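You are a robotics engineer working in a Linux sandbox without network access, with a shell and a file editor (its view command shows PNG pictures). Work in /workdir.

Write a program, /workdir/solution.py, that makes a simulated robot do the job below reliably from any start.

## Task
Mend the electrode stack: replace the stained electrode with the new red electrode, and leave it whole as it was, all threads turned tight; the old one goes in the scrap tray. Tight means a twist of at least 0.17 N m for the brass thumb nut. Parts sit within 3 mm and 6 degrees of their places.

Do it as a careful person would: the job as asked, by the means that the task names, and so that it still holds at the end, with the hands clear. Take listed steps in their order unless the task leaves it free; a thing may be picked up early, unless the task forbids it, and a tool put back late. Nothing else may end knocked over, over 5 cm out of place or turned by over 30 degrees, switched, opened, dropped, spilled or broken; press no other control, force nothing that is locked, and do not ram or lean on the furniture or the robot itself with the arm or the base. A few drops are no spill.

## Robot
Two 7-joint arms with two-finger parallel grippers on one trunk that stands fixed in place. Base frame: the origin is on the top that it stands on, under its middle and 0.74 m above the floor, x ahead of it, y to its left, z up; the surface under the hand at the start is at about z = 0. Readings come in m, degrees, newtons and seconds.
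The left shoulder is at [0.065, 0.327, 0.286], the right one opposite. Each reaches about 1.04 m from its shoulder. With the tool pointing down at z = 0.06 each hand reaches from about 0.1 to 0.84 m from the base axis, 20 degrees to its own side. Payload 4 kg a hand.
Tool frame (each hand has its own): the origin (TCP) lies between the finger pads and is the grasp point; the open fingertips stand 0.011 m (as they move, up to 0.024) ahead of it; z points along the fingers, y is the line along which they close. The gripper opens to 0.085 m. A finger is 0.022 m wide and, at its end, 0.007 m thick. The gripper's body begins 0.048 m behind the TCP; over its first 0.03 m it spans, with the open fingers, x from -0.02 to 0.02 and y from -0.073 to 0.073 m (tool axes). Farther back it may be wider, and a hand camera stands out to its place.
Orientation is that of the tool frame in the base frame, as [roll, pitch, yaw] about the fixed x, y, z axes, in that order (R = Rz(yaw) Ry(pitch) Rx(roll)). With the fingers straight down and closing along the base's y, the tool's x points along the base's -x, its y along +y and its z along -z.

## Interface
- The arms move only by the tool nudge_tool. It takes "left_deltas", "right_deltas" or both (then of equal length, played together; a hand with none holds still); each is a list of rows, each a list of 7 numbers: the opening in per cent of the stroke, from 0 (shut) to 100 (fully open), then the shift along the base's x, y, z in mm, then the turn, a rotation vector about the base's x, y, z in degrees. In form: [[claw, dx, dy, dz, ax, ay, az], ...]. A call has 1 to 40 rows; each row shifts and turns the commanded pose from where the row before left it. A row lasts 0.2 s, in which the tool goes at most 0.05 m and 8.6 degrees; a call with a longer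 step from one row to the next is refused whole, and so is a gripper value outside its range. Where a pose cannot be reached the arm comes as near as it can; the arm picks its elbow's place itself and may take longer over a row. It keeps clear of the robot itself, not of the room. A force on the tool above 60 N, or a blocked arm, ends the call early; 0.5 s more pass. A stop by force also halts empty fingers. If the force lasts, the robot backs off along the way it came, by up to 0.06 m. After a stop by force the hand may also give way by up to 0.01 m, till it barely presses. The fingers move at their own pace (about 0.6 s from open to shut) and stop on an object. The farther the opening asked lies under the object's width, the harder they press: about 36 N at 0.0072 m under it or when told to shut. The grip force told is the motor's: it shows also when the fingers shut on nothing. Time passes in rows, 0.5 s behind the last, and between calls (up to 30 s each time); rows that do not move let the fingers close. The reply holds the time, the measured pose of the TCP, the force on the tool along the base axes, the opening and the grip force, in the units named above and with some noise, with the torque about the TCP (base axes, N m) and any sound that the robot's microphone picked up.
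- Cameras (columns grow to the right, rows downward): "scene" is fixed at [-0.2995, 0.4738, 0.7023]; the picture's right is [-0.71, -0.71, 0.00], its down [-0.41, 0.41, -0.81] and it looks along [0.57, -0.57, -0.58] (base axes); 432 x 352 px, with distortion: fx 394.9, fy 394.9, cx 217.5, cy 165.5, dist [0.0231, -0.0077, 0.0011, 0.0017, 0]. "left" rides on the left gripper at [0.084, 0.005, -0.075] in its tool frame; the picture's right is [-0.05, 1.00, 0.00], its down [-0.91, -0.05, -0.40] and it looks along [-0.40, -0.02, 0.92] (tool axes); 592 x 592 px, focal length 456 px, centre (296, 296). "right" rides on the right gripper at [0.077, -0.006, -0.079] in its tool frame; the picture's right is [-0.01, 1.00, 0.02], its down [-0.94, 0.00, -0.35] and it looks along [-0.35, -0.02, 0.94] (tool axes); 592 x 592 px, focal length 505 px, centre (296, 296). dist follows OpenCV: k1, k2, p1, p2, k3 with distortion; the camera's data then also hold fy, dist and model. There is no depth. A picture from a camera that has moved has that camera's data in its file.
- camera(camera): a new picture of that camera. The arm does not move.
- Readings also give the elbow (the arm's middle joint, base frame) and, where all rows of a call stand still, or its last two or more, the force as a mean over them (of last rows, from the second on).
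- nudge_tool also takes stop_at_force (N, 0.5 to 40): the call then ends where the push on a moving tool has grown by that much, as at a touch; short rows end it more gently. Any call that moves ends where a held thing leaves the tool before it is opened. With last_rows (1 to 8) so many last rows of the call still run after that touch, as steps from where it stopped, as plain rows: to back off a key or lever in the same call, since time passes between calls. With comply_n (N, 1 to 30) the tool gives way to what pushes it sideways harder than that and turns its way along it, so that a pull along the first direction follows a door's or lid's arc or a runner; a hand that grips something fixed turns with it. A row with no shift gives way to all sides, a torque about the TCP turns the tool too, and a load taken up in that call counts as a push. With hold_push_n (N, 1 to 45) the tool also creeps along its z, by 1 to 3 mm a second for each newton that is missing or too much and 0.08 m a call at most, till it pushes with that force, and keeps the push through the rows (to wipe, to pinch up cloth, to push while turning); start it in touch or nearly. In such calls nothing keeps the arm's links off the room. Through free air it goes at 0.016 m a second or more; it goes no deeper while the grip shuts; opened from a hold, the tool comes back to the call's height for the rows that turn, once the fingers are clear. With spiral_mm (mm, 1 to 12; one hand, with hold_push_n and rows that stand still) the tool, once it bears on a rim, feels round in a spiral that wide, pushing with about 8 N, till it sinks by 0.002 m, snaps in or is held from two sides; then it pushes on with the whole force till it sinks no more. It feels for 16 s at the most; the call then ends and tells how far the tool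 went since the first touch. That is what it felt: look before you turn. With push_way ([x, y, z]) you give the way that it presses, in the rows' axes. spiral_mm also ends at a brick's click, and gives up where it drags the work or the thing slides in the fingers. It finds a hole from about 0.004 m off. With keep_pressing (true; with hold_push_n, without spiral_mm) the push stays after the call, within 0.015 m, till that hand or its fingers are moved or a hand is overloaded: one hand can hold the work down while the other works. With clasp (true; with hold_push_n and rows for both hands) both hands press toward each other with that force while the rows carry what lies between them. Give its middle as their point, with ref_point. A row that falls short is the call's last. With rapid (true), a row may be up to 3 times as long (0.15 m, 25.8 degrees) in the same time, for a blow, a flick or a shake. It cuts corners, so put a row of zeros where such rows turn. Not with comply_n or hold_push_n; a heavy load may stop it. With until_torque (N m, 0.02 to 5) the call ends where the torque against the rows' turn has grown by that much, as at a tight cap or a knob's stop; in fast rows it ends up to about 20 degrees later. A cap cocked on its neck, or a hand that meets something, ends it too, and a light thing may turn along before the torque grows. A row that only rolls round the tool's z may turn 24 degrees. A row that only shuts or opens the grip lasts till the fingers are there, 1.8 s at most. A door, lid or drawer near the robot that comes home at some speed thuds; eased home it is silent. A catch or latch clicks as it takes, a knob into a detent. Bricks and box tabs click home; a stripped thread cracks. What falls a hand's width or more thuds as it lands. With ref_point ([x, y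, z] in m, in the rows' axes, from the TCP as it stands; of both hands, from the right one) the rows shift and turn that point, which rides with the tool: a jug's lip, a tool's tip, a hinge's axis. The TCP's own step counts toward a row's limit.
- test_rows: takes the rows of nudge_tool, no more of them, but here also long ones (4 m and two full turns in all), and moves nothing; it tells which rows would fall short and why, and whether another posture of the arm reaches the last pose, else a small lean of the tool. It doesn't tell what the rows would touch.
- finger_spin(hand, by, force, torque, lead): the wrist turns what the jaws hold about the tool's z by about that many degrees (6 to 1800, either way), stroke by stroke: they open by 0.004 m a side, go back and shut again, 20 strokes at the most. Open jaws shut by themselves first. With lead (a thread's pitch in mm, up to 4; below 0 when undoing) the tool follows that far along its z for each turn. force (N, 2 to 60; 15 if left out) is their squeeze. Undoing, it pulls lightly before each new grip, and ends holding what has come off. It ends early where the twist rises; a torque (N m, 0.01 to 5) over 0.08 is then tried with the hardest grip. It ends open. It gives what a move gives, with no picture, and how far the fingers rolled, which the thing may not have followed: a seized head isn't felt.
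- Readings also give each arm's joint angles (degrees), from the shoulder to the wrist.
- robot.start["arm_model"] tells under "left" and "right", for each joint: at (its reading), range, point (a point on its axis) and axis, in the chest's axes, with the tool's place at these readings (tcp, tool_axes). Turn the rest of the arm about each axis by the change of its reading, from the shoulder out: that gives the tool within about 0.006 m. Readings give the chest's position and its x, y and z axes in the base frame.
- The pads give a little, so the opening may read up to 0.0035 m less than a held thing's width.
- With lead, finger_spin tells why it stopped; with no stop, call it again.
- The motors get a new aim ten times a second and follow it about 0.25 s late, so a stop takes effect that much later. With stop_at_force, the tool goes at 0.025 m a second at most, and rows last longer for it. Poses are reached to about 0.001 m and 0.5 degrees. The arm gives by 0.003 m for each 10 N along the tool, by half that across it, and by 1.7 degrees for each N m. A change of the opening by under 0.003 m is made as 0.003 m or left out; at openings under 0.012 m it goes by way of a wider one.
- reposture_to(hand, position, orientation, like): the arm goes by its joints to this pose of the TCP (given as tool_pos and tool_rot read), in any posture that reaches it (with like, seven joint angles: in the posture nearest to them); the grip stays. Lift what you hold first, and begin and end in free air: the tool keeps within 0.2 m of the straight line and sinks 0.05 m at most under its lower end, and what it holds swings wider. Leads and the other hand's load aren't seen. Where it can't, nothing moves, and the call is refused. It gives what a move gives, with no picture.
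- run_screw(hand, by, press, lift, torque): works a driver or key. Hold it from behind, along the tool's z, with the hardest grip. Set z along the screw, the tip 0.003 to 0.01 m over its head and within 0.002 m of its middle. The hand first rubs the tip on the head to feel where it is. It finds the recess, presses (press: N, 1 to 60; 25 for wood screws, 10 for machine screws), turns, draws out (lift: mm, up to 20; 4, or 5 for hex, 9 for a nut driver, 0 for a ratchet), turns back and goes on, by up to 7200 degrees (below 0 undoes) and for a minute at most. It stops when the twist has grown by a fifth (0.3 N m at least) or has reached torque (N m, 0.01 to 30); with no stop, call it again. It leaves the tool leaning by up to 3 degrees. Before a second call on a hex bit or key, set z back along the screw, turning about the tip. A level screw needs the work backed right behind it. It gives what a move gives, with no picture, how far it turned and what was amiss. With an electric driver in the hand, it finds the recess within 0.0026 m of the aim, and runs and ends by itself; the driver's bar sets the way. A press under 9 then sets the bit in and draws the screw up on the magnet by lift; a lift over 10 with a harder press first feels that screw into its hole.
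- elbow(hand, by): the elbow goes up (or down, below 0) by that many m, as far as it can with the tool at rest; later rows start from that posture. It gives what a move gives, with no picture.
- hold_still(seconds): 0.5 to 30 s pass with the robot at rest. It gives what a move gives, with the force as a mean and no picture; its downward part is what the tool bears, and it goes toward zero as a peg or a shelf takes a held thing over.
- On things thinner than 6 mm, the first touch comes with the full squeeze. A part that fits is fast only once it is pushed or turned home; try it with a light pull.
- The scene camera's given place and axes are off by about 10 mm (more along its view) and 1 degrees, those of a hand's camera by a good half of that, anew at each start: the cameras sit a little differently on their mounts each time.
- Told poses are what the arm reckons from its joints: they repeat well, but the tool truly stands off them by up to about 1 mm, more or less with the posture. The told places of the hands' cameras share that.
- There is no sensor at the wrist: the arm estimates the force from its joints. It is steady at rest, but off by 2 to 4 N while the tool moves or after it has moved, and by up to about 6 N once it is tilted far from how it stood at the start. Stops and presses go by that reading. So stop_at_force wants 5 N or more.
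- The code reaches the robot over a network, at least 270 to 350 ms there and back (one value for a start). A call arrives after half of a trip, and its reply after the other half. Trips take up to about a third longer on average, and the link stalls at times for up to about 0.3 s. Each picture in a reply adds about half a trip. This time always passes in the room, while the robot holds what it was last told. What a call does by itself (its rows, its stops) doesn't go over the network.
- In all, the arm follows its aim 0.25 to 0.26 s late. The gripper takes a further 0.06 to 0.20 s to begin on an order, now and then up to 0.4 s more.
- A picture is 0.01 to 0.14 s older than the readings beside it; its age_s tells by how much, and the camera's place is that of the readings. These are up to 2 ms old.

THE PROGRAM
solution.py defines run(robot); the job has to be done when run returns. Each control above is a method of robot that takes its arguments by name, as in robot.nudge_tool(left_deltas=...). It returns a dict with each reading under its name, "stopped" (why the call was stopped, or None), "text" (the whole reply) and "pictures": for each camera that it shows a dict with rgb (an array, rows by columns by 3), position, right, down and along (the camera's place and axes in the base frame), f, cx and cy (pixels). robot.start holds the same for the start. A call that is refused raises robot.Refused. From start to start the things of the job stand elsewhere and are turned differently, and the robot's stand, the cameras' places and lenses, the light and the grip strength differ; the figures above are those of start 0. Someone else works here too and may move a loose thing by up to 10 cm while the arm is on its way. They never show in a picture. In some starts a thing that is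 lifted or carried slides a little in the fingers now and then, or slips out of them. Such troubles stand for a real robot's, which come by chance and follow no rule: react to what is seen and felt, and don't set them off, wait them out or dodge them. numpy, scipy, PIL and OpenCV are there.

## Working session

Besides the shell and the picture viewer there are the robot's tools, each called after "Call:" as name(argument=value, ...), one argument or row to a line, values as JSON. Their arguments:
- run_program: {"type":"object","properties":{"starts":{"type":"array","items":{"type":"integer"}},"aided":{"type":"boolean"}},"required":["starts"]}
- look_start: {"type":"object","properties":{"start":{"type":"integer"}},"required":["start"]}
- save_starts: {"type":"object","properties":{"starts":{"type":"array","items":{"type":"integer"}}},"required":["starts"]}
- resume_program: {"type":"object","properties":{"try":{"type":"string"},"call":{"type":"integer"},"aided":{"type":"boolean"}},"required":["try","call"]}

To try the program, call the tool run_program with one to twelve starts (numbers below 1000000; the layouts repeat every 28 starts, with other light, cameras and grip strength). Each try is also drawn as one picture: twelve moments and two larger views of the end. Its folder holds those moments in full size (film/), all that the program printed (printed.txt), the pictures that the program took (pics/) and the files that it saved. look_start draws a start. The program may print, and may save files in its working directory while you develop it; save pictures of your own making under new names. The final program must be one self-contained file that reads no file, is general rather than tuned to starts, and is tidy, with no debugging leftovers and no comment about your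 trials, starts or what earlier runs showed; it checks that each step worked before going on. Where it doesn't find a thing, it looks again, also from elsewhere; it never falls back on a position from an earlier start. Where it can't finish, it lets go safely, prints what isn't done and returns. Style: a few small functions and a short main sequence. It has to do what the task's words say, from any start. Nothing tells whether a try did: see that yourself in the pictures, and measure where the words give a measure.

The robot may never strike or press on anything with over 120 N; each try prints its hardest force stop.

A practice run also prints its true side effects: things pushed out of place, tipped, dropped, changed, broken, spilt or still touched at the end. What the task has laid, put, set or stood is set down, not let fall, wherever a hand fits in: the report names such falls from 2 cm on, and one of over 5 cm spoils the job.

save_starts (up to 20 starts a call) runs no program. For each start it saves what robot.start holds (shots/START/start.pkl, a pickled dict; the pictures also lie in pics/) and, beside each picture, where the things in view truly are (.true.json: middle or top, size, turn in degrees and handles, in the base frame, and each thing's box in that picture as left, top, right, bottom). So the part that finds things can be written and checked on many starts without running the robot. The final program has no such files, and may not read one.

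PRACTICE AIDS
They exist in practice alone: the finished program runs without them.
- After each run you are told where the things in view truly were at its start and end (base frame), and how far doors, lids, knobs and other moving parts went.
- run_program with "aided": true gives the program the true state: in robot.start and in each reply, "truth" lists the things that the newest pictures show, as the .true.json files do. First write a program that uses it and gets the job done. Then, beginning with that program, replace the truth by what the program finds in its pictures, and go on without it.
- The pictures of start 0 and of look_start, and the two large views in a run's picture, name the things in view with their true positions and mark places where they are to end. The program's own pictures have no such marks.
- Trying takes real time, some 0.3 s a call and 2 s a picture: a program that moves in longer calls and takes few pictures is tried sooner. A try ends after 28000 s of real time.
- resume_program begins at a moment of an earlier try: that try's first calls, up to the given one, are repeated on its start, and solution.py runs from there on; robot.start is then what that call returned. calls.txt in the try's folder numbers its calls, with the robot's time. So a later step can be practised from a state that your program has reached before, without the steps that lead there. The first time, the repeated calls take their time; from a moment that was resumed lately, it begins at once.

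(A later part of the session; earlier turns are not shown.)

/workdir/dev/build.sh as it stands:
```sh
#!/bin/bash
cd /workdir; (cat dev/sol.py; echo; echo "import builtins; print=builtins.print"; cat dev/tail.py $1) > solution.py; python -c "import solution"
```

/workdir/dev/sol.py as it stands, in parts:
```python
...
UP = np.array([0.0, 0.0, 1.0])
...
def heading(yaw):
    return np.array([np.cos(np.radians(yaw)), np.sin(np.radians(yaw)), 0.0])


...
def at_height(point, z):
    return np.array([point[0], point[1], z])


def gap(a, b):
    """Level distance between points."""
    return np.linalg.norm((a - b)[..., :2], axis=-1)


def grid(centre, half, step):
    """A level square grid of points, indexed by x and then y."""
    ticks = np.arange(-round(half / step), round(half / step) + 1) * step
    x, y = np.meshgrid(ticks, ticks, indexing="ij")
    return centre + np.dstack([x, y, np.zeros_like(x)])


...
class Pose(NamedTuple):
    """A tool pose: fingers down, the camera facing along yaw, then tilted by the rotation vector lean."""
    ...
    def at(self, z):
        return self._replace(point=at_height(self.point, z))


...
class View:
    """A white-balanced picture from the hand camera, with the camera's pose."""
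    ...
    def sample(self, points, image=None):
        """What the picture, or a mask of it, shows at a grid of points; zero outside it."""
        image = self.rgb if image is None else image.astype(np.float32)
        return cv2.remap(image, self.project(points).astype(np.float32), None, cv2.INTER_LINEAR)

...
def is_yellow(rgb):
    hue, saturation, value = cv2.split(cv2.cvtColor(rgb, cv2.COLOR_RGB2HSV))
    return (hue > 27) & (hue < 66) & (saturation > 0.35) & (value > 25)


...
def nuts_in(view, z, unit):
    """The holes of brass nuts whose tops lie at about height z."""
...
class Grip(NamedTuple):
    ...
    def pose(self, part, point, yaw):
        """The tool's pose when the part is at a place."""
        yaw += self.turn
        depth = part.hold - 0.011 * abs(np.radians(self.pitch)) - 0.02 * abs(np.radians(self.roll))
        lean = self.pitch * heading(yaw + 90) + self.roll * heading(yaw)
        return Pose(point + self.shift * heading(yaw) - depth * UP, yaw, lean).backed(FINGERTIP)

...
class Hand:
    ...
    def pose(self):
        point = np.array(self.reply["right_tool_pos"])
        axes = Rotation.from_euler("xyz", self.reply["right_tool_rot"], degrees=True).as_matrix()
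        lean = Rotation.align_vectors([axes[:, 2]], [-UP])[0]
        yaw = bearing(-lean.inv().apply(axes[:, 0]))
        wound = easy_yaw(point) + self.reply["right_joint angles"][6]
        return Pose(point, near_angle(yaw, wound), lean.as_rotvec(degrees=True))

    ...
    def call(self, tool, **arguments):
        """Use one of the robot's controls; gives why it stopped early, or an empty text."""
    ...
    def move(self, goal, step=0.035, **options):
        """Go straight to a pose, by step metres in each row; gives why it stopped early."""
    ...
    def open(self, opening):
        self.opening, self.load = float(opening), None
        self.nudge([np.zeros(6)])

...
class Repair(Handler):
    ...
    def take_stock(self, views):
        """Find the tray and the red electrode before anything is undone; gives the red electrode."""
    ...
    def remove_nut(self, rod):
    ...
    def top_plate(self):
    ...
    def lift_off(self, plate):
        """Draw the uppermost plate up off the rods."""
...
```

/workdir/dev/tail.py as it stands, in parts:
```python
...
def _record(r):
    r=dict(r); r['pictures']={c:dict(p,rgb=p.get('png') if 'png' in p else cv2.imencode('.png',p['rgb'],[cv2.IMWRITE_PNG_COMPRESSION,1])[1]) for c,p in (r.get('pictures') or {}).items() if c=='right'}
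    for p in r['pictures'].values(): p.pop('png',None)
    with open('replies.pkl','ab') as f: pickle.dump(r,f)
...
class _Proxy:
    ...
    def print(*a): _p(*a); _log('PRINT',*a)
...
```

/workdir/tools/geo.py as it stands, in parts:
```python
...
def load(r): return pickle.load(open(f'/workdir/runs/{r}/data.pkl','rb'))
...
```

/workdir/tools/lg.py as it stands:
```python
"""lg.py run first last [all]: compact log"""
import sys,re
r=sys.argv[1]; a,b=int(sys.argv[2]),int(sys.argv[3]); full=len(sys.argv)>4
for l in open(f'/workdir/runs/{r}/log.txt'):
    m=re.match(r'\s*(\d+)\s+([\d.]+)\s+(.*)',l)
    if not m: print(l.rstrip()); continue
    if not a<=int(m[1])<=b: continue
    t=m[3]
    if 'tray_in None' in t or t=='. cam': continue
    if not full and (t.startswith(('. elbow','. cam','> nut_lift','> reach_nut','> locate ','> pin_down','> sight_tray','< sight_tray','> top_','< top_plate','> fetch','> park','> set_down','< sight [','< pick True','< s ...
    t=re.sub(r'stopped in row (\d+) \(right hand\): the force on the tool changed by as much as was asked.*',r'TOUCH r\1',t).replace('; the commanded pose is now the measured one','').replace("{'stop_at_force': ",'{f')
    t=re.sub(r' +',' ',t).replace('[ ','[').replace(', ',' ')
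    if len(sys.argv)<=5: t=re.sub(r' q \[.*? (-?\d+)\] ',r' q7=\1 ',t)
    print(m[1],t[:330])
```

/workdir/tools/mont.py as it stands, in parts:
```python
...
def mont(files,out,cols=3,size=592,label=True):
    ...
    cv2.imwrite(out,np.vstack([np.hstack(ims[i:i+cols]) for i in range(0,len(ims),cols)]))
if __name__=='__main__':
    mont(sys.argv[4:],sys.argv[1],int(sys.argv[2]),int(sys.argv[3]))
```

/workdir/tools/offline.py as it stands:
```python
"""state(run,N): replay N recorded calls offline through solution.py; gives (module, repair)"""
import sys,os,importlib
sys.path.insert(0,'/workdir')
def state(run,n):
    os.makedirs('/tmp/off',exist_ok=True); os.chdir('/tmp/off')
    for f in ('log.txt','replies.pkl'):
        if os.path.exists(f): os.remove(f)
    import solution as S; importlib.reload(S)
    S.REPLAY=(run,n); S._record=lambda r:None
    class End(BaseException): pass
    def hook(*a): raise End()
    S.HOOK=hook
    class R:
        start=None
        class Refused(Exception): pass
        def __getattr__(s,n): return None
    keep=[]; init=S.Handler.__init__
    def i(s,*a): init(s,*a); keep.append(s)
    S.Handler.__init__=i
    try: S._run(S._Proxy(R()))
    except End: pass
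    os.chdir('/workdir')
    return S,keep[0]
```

Call:
resume_program(
  try="runs/032_start53",
  call=109,
  aided=true,
)

```text
start 53: the program ran to its end; ended at 741 s after 102 calls; force stops 0; side effects: none; picture: runs/033_start53/film.png
truly, at the start (base frame, m): white electrode middle [0.292, 0.041, 0.019], turned -79.0 degrees; green electrode middle [0.292, 0.041, 0.035], turned -79.0 degrees; red electrode middle [0.293, 0.179, 0.005], turned -173.0 degrees; yellow electrode middle [0.292, 0.041, 0.065], turned -79.0 degrees; purple electrode middle [0.292, 0.041, 0.08], turned -79.0 degrees; blue electrode middle [0.292, 0.041, 0.095], turned -79.0 degrees; clamp bar middle [0.292, 0.041, 0.109], turned -79.0 degrees; brass thumb nut middle [0.285, 0.076, 0.121], turned -79.0 degrees; brass thumb nut middle [0.299, 0.006, 0.122], turned 105.0 degrees; stained electrode middle [0.292, 0.041, 0.05], turned -79.0 degrees; scrap tray inside top [0.235, -0.174, 0.001], turned -109.0 degrees; leaflet middle [0.499, 0.199, 0.13], turned -66.0 degrees; scrap tray middle [0.235, -0.174, 0.009], turned -109.0 degrees; spares case middle [0.559, -0.356, 0.022], turned -95.0 degrees; service case middle [0.311, 0.559, 0.034], turned -83.0 degrees
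truly, at the end (base frame, m): 
[ 0.404  -0.012   0.0111] -77.1016543276713
[-34.3, 82.3, -64.9, 111.3, 12.6, 24.2, 91.7] [0.399, -0.5721, 0.3481]
down -0.0001871799415069965
   139 brass thumb nut [0.401, 0.002, 0.005] y -97.0 t 0 [-0.003, 0.012]
grasp True 0.0211
[-36.1, 87.4, -70.8, 111.1, 30.4, 27.1, 75.9] [0.3938, -0.585, 0.311]
down -0.0001871799415069965
   163 brass thumb nut [0.403, -0.01, 0.007] y -104.0 t 44 [-0.008, 0.022]
grasp True 0.0216
[-37.4, 91.5, -74.8, 111.3, 40.3, 29.7, 66.9] [0.388, -0.593, 0.2811]
down 0.0015128200584930036
   187 brass thumb nut [0.405, -0.008, 0.008] y -166.0 t 90 [-0.007, 0.024]
grasp True 0.0216
[-38.0, 93.8, -77.5, 111.6, 46.3, 31.6, 61.3] [0.3849, -0.5972, 0.2639]
down -0.0002871799415069959
Traceback (most recent call last):
  File "solution.py", line 1254, in run
    try: _run(_Proxy(robot))
         ~~~~^^^^^^^^^^^^^^^
  File "solution.py", line 1174, in run
    mend(repair, views, to_do)
    ~~~~^^^^^^^^^^^^^^^^^^^^^^
  File "solution.py", line 1285, in mend
    t=truth(hand,['nut'],cell); nut.point=at_height(t['centre'],t['foot_top_z'][1])
  File "solution.py", line 1261, in truth
    t=min((t for t in r['truth'] if any(n in t['name'] for n in names) and 'centre' in t),key=lambda t:gap(np.array(t['centre']),near))
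ValueError: min() iterable argument is empty

calls 211 sim 740.1 cpu 4
```

```bash
cd /workdir && cat > tools/cp.py <<'E'
"""cp.py run out cols size call... : montage of camera pictures at the given call numbers (from replies.pkl); 'a-b' = all in range"""
import sys,pickle,cv2,numpy as np
sys.path.insert(0,'/workdir/tools'); from mont import mont
def replies(run):
    out=[]
    with open(f'/workdir/runs/{run}/replies.pkl','rb') as f:
        while True:
            try: out.append(pickle.load(f))
            except EOFError: return out
def picture(r):
    p=r['pictures']['right']; return dict(p,rgb=cv2.imdecode(p['rgb'],1))
if __name__=='__main__':
    R=replies(sys.argv[1]); ims=[]
    for a in sys.argv[5:]:
        lo,hi=(a.split('-')*2)[:2] if '-' in a else (a,a)
        for n in range(int(lo),int(hi)+1):
            if n<len(R) and R[n]['pictures']:
                im=picture(R[n])['rgb'][...,::-1].copy(); cv2.putText(im,str(n),(5,30),0,1,(0,0,255),2); ims.append(im)
    mont(ims,sys.argv[2],int(sys.argv[3]),int(sys.argv[4]))
E
python tools/cp.py 033_start53 out/m.png 4 330 157-167 181-192 203-211; python tools/lg.py 033_start53 196 205 all | cut -c1-200
```

```text
196 . nudge 8 [0.4091 -0.0302 0.0731] [179.8 -61.7 103.2] F [2.5 -3.9 2.6] w 0.0216 q7=61 e0.27
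197 . nudge 1 [0.407 -0.0304 0.07 ] [-180.0 -62.1 102.7] F [2.9 -4.9 2.2] w 0.0216 q7=61 e0.26
197 PRINT [-38.0 93.8 -77.5 111.6 46.3 31.6 61.3] [0.3849 -0.5972 0.2639]
198 . nudge 29 {f6} [0.4076 -0.0296 0.0185] [179.9 -62.0 102.9] F [2.6 -4.8 4.6] w 0.0216 q7=66 e0.23 TOUCH r28
199 . nudge 6 {f6} [0.4076 -0.0298 0.0184] [180.0 -62.2 102.9] F [2.4 -4.9 4.7] w 0.0216 q7=66 e0.22 TOUCH r5
199 PRINT down -0.0002871799415069959
200 . nudge 1 [0.4075 -0.0298 0.0184] [180.0 -62.2 102.9] F [2.2 -4.8 4.2] w 0.0295 q7=66 e0.22
201 . nudge 4 [0.4077 -0.0302 0.0705] [-179.6 -61.8 102.7] F [2.0 -5.0 0.2] w 0.0295 q7=62 e0.27
202 . nudge 5 [0.408 -0.0301 0.2195] [-179.5 -61.7 102.6] F [1.9 -4.5 0.5] w 0.0295 q7=54 e0.37
203 . nudge 8 [0.4474 0.0264 0.2201] [180.0 -0.1 102.0] F [-0.2 -0.7 -0.3] w 0.0295 q7=29 e0.57
205 . nudge 3 [0.3489 0.0058 0.2191] [180.0 0.0 101.9] F [0.4 -0.8 -0.5] w 0.0295 q7=18 e0.61
  File "solution.py", line 1254, in run
    try: _run(_Proxy(robot))
         ~~~~^^^^^^^^^^^^^^^
  File "solution.py", line 1174, in run
    mend(repair, views, to_do)
    ~~~~^^^^^^^^^^^^^^^^^^^^^^
  File "solution.py", line 1285, in mend
    t=truth(hand,['nut'],cell); nut.point=at_height(t['centre'],t['foot_top_z'][1])
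  File "solution.py", line 1261, in truth
    t=min((t for t in r['truth'] if any(n in t['name'] for n in names) and 'centre' in t),key=lambda t:gap(np.array(t['centre']),near))
ValueError: min() iterable argument is empty
```

View /workdir/out/m.png

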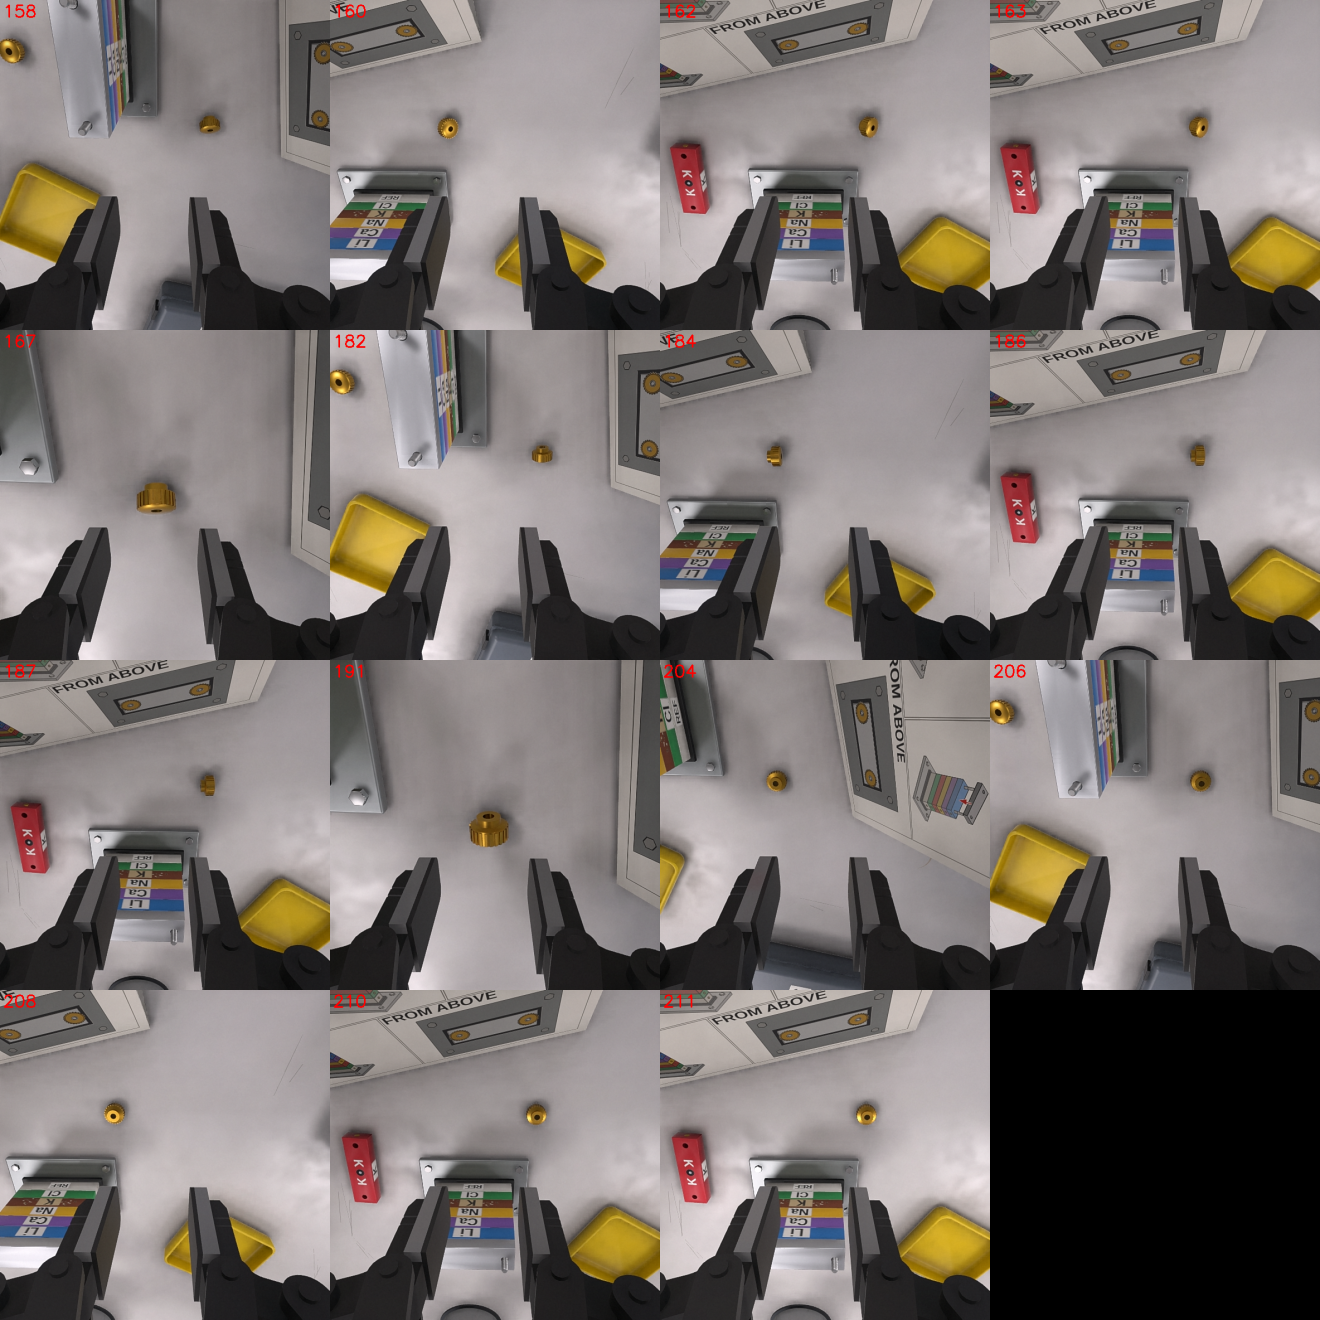

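```bash
cd /workdir
python - <<'E'
import sys; sys.path.insert(0,'tools')
from cp import *
R=replies('033_start53'); print([(n,len(r.get('truth') or [])) for n,r in enumerate(R) if r['pictures'] and n>170])
E
cat > exp/drop2.py <<'E'

REPLAY=('032_start53',109)
def truth(hand,name):
    r=hand.robot.camera(camera='right')
    for t in r['truth']:
        if name in t['name']: print('  ',_state['n'],t['name'],t['centre'],'y',t['yaw'],'t',t.get('tilt'),t['foot_top_z']); return t
def mend(repair,views,to_do):
    red=repair.take_stock(views)
    nuts=[repair.remove_nut(rod) for rod in repair.bench.rods]
    hand=repair.hand; bench=repair.bench; rng=np.random.default_rng(0)
    for k in range(4):
        plate=repair.top_plate(); top=bench.pile_top
        for up,off in ((0,0),(0.015,0),(0.015,0.001),(0.015,0.002),(0.015,0.01)):
            bench.pile_top=top
            repair.lift_off(plate); bench.parts.remove(plate)
            if up: hand.move(hand.pose._replace(point=hand.pose.point+up*UP+off*heading(rng.uniform(0,360))))
            hand.open(plate.size[1]+0.004); hand.open(0.045); print(up,off,[l for l in hand.reply['text'].split('\n') if 'heard' in l])
            hand.move(hand.pose.at(0.24)); hand.move(Pose(at_height(bench.middle,0.24),bench.yaw+50))
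            t=truth(hand,plate.name)
            if not t or t['foot_top_z'][1]<0.06: break
            if abs(t['foot_top_z'][1]-top)>0.003: return
E
dev/build.sh exp/drop2.py
```

```text
[(180, 14), (182, 13), (184, 14), (186, 13), (187, 13), (191, 14), (193, 14), (204, 0), (206, 0), (208, 0), (210, 0), (211, 0)]
```

Call:
resume_program(
  try="runs/032_start53",
  call=109,
  aided=true,
)

```text
start 53: the program ran to its end; ended at 751 s after 114 calls; force stops 0; side effects: ion ca was dropped, not set down; picture: runs/034_start53/film.png
truly, at the start (base frame, m): white electrode middle [0.292, 0.041, 0.019], turned -79.0 degrees; green electrode middle [0.292, 0.041, 0.035], turned -79.0 degrees; red electrode middle [0.293, 0.179, 0.005], turned -173.0 degrees; yellow electrode middle [0.292, 0.041, 0.065], turned -79.0 degrees; purple electrode middle [0.292, 0.041, 0.08], turned -79.0 degrees; blue electrode middle [0.292, 0.041, 0.095], turned -79.0 degrees; clamp bar middle [0.292, 0.041, 0.109], turned -79.0 degrees; brass thumb nut middle [0.285, 0.076, 0.121], turned -79.0 degrees; brass thumb nut middle [0.299, 0.006, 0.122], turned 105.0 degrees; stained electrode middle [0.292, 0.041, 0.05], turned -79.0 degrees; scrap tray inside top [0.235, -0.174, 0.001], turned -109.0 degrees; leaflet middle [0.499, 0.199, 0.13], turned -66.0 degrees; scrap tray middle [0.235, -0.174, 0.009], turned -109.0 degrees; spares case middle [0.559, -0.356, 0.022], turned -95.0 degrees; service case middle [0.311, 0.559, 0.034], turned -83.0 degrees
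truly, at the end (base frame, m): 
0 0 []
   122 clamp bar [0.292, 0.041, 0.108] y -79.0 t 0 [0.103, 0.114]
0.015 0 []
   134 clamp bar [0.292, 0.041, 0.108] y -79.0 t 0 [0.103, 0.114]
0.015 0.001 []
   146 clamp bar [0.292, 0.041, 0.108] y -79.0 t 0 [0.103, 0.114]
0.015 0.002 []
   158 clamp bar [0.408, 0.124, 0.003] y -62.0 t 180 [-0.003, 0.009]
0 0 []
   171 blue electrode [0.292, 0.041, 0.095] y -79.0 t 0 [0.088, 0.103]
0.015 0 []
   183 blue electrode [0.292, 0.042, 0.095] y -78.0 t 0 [0.088, 0.103]
0.015 0.001 []
0 0 []
0 0 []
calls 223 sim 751.3 cpu 3
```

```bash
cd /workdir && ls runs/034_start53/film/ | tail -4; python tools/cp.py 034_start53 out/m.png 3 440 158 195 207-223
```

```text
08_690s.png
09_727s.png
10_727s.png
11_751s.png
```

View /workdir/out/m.png

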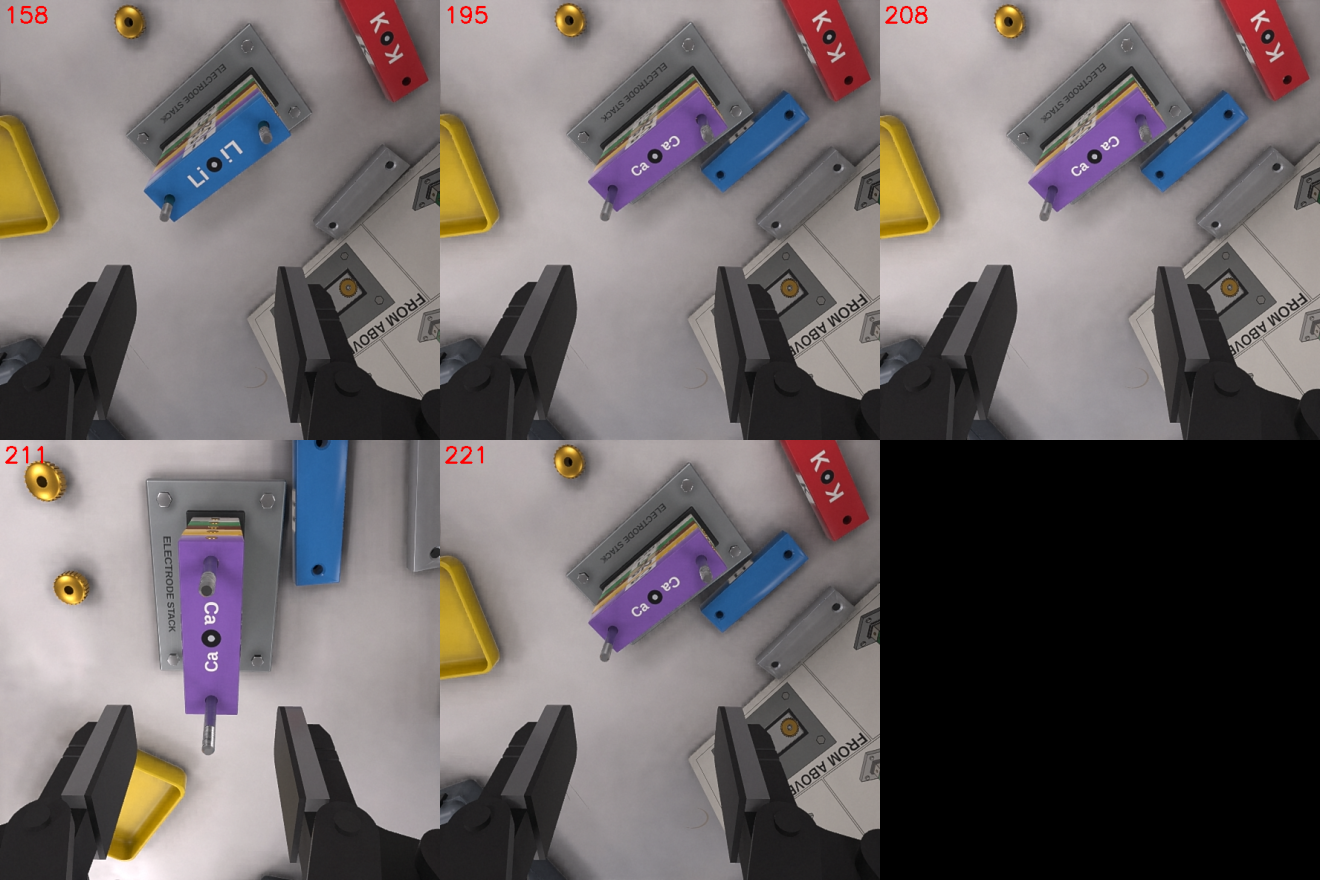

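```bash
cd /workdir
for r in 49 54; do grep "finge.*torque\|< nut_lift" runs/031_start$r/log.txt | tail -17 | sed "s/{'by': 1800, 'lead': 1.0,//; s/F \[.*q \[/q[/; s/  */ /g" | cut -c1-210; echo; done
```

```text
365 1031.9 < nut_lift 0.0011
368 1125.8 . finge 0 'torque': 0.35} [0.3158 0.0704 0.1383] [-180.0, -0.3, -28.6] q[ 65 33 12 96 -8 53 -79] e0.64 fingers rolled: 823.0 strokes: 9 stopped: the twist at the wrist rose to the torque asked for
372 1132.1 < nut_lift -0.0014
396 1189.8 < nut_lift 0.0044
398 1191.3 < nut_lift 0.0044
401 1259.7 . finge 0 'torque': 0.35} [ 0.3074 -0.0028 0.1431] [179.1, -0.3, -167.2] q[ 97 41 70 110 -45 63 -175] e0.60 fingers rolled: 970.0 strokes: 6
405 1269.1 < nut_lift 0.0012
409 1344.0 . finge 0 'torque': 0.35} [ 0.3077 -0.0029 0.1397] [-179.1, -0.6, -42.4] q[ 70 26 23 109 -13 46 -83] e0.66 fingers rolled: 846.0 strokes: 7
413 1350.5 < nut_lift -0.0004
416 1366.7 . finge 0 'torque': 0.27999999999999997} [ 0.3076 -0.0024 0.1404] [-179.9, 0.0, 56.3] q[ 53 26 0 108 0 47 4] e0.67 fingers rolled: 28.0 strokes: 2 stopped: the twist at the wrist rose to the torque a
420 1370.7 < nut_lift -0.0005
423 1373.6 < nut_lift -0.0012
426 1389.9 . finge 0 'torque': 0.35} [0.3155 0.07 0.1395] [-179.9, 0.2, 58.6] q[56 33 -1 95 1 53 1] e0.64 fingers rolled: 22.0 strokes: 2 stopped: the twist at the wrist rose to the torque asked for
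430 1393.9 < nut_lift -0.0013
433 1396.8 < nut_lift -0.0007
436 1415.3 . finge 0 'torque': 0.35} [ 0.3075 -0.0026 0.14 ] [179.8, -0.2, 96.9] q[ 43 26 -13 108 8 47 36] e0.66 fingers rolled: 37.0 strokes: 2 stopped: the twist at the wrist rose to the torque asked for
440 1418.9 < nut_lift -0.0006

368 1062.9 < nut_lift 0.0015
371 1127.0 . finge 0 'torque': 0.35} [ 0.2809 -0.0489 0.1565] [179.3, 0.1, -82.3] q[ 86 22 45 117 -21 50 -110] e0.67 fingers rolled: 711.0 strokes: 6
375 1134.8 < nut_lift -0.0006
378 1153.5 . finge 0 'torque': 0.27999999999999997} [ 0.2806 -0.0491 0.1574] [179.8, 0.1, 103.7] q[ 56 18 5 116 -2 46 54] e0.69 fingers rolled: 41.0 strokes: 2 stopped: the twist at the wrist rose to the torque
382 1157.5 < nut_lift -0.0005
408 1221.1 < nut_lift 0.0040
410 1222.7 < nut_lift 0.0042
413 1292.8 . finge 0 'torque': 0.35} [ 0.2772 -0.1286 0.1589] [-179.6, 0.7, 157.8] q[ 103 54 107 127 -52 80 -176] e0.53 fingers rolled: 1010.0 strokes: 6
420 1312.0 < nut_lift 0.0015
423 1388.7 . finge 0 'torque': 0.35} [ 0.2776 -0.129 0.1566] [-179.8, 0.0, -126.8] q[ 103 29 83 128 -36 54 -125] e0.65 fingers rolled: 742.0 strokes: 7 stopped: the twist at the wrist rose to the torque asked f
427 1397.6 < nut_lift -0.0005
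430 1401.5 < nut_lift -0.0004
435 1419.0 . finge 0 'torque': 0.35} [ 0.2807 -0.0488 0.1573] [179.9, -0.3, 78.3] q[ 80 20 37 117 -16 47 44] e0.68 fingers rolled: 2.0 strokes: 2 stopped: the twist at the wrist rose to the torque asked for
439 1422.8 < nut_lift -0.0009
442 1425.9 < nut_lift -0.0004
445 1440.7 . finge 0 'torque': 0.35} [ 0.2776 -0.128 0.1571] [179.9, 0.0, 86.0] q[ 75 13 38 127 -11 43 57] e0.70 fingers rolled: 1.0 strokes: 2 stopped: the twist at the wrist rose to the torque asked for
449 1444.2 < nut_lift -0.0005
```

```bash
cd /workdir && cat > /tmp/b.py <<'E'
import sys; sys.path.insert(0,'/workdir/tools')
from offline import state; from cp import *
S,rep=state('032_start53',109); globals().update({k:v for k,v in vars(S).items() if not k.startswith('__')})
R=replies('033_start53'); b=rep.bench; cam=rep.hand.camera
ims=[]
for name,rng_,c in (('t0',(130,138),(.401,.002,.005)),('t44',(154,162),(.403,-.01,.007)),('t90',(178,186),(.405,-.008,.008)),('t180',(203,210),(.404,-.005,.005))):
    for n in range(rng_[0],rng_[1]+1):
        if R[n]['pictures']:
            v=View(picture(R[n]),cam); g=grid(np.array(c),0.022,0.0002); im=v.sample(g); m=is_yellow(im)
            im=np.clip(im,0,255).astype(np.uint8)[...,::-1].copy()
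            cs=cv2.findContours(m.astype(np.uint8),0,1)[0]; cv2.drawContours(im,cs,-1,(255,0,0),1)
            cv2.putText(im,'%s %d h%d'%(name,n,sum(gap(h,np.array(c))<.03 for h in nuts_in(v,b.table+.0144,b.unit))),(2,14),0,.5,(0,0,255),1); ims.append(im)
mont(ims,'out/m.png',4,260)
E
python /tmp/b.py
```

```text
(no output)
```

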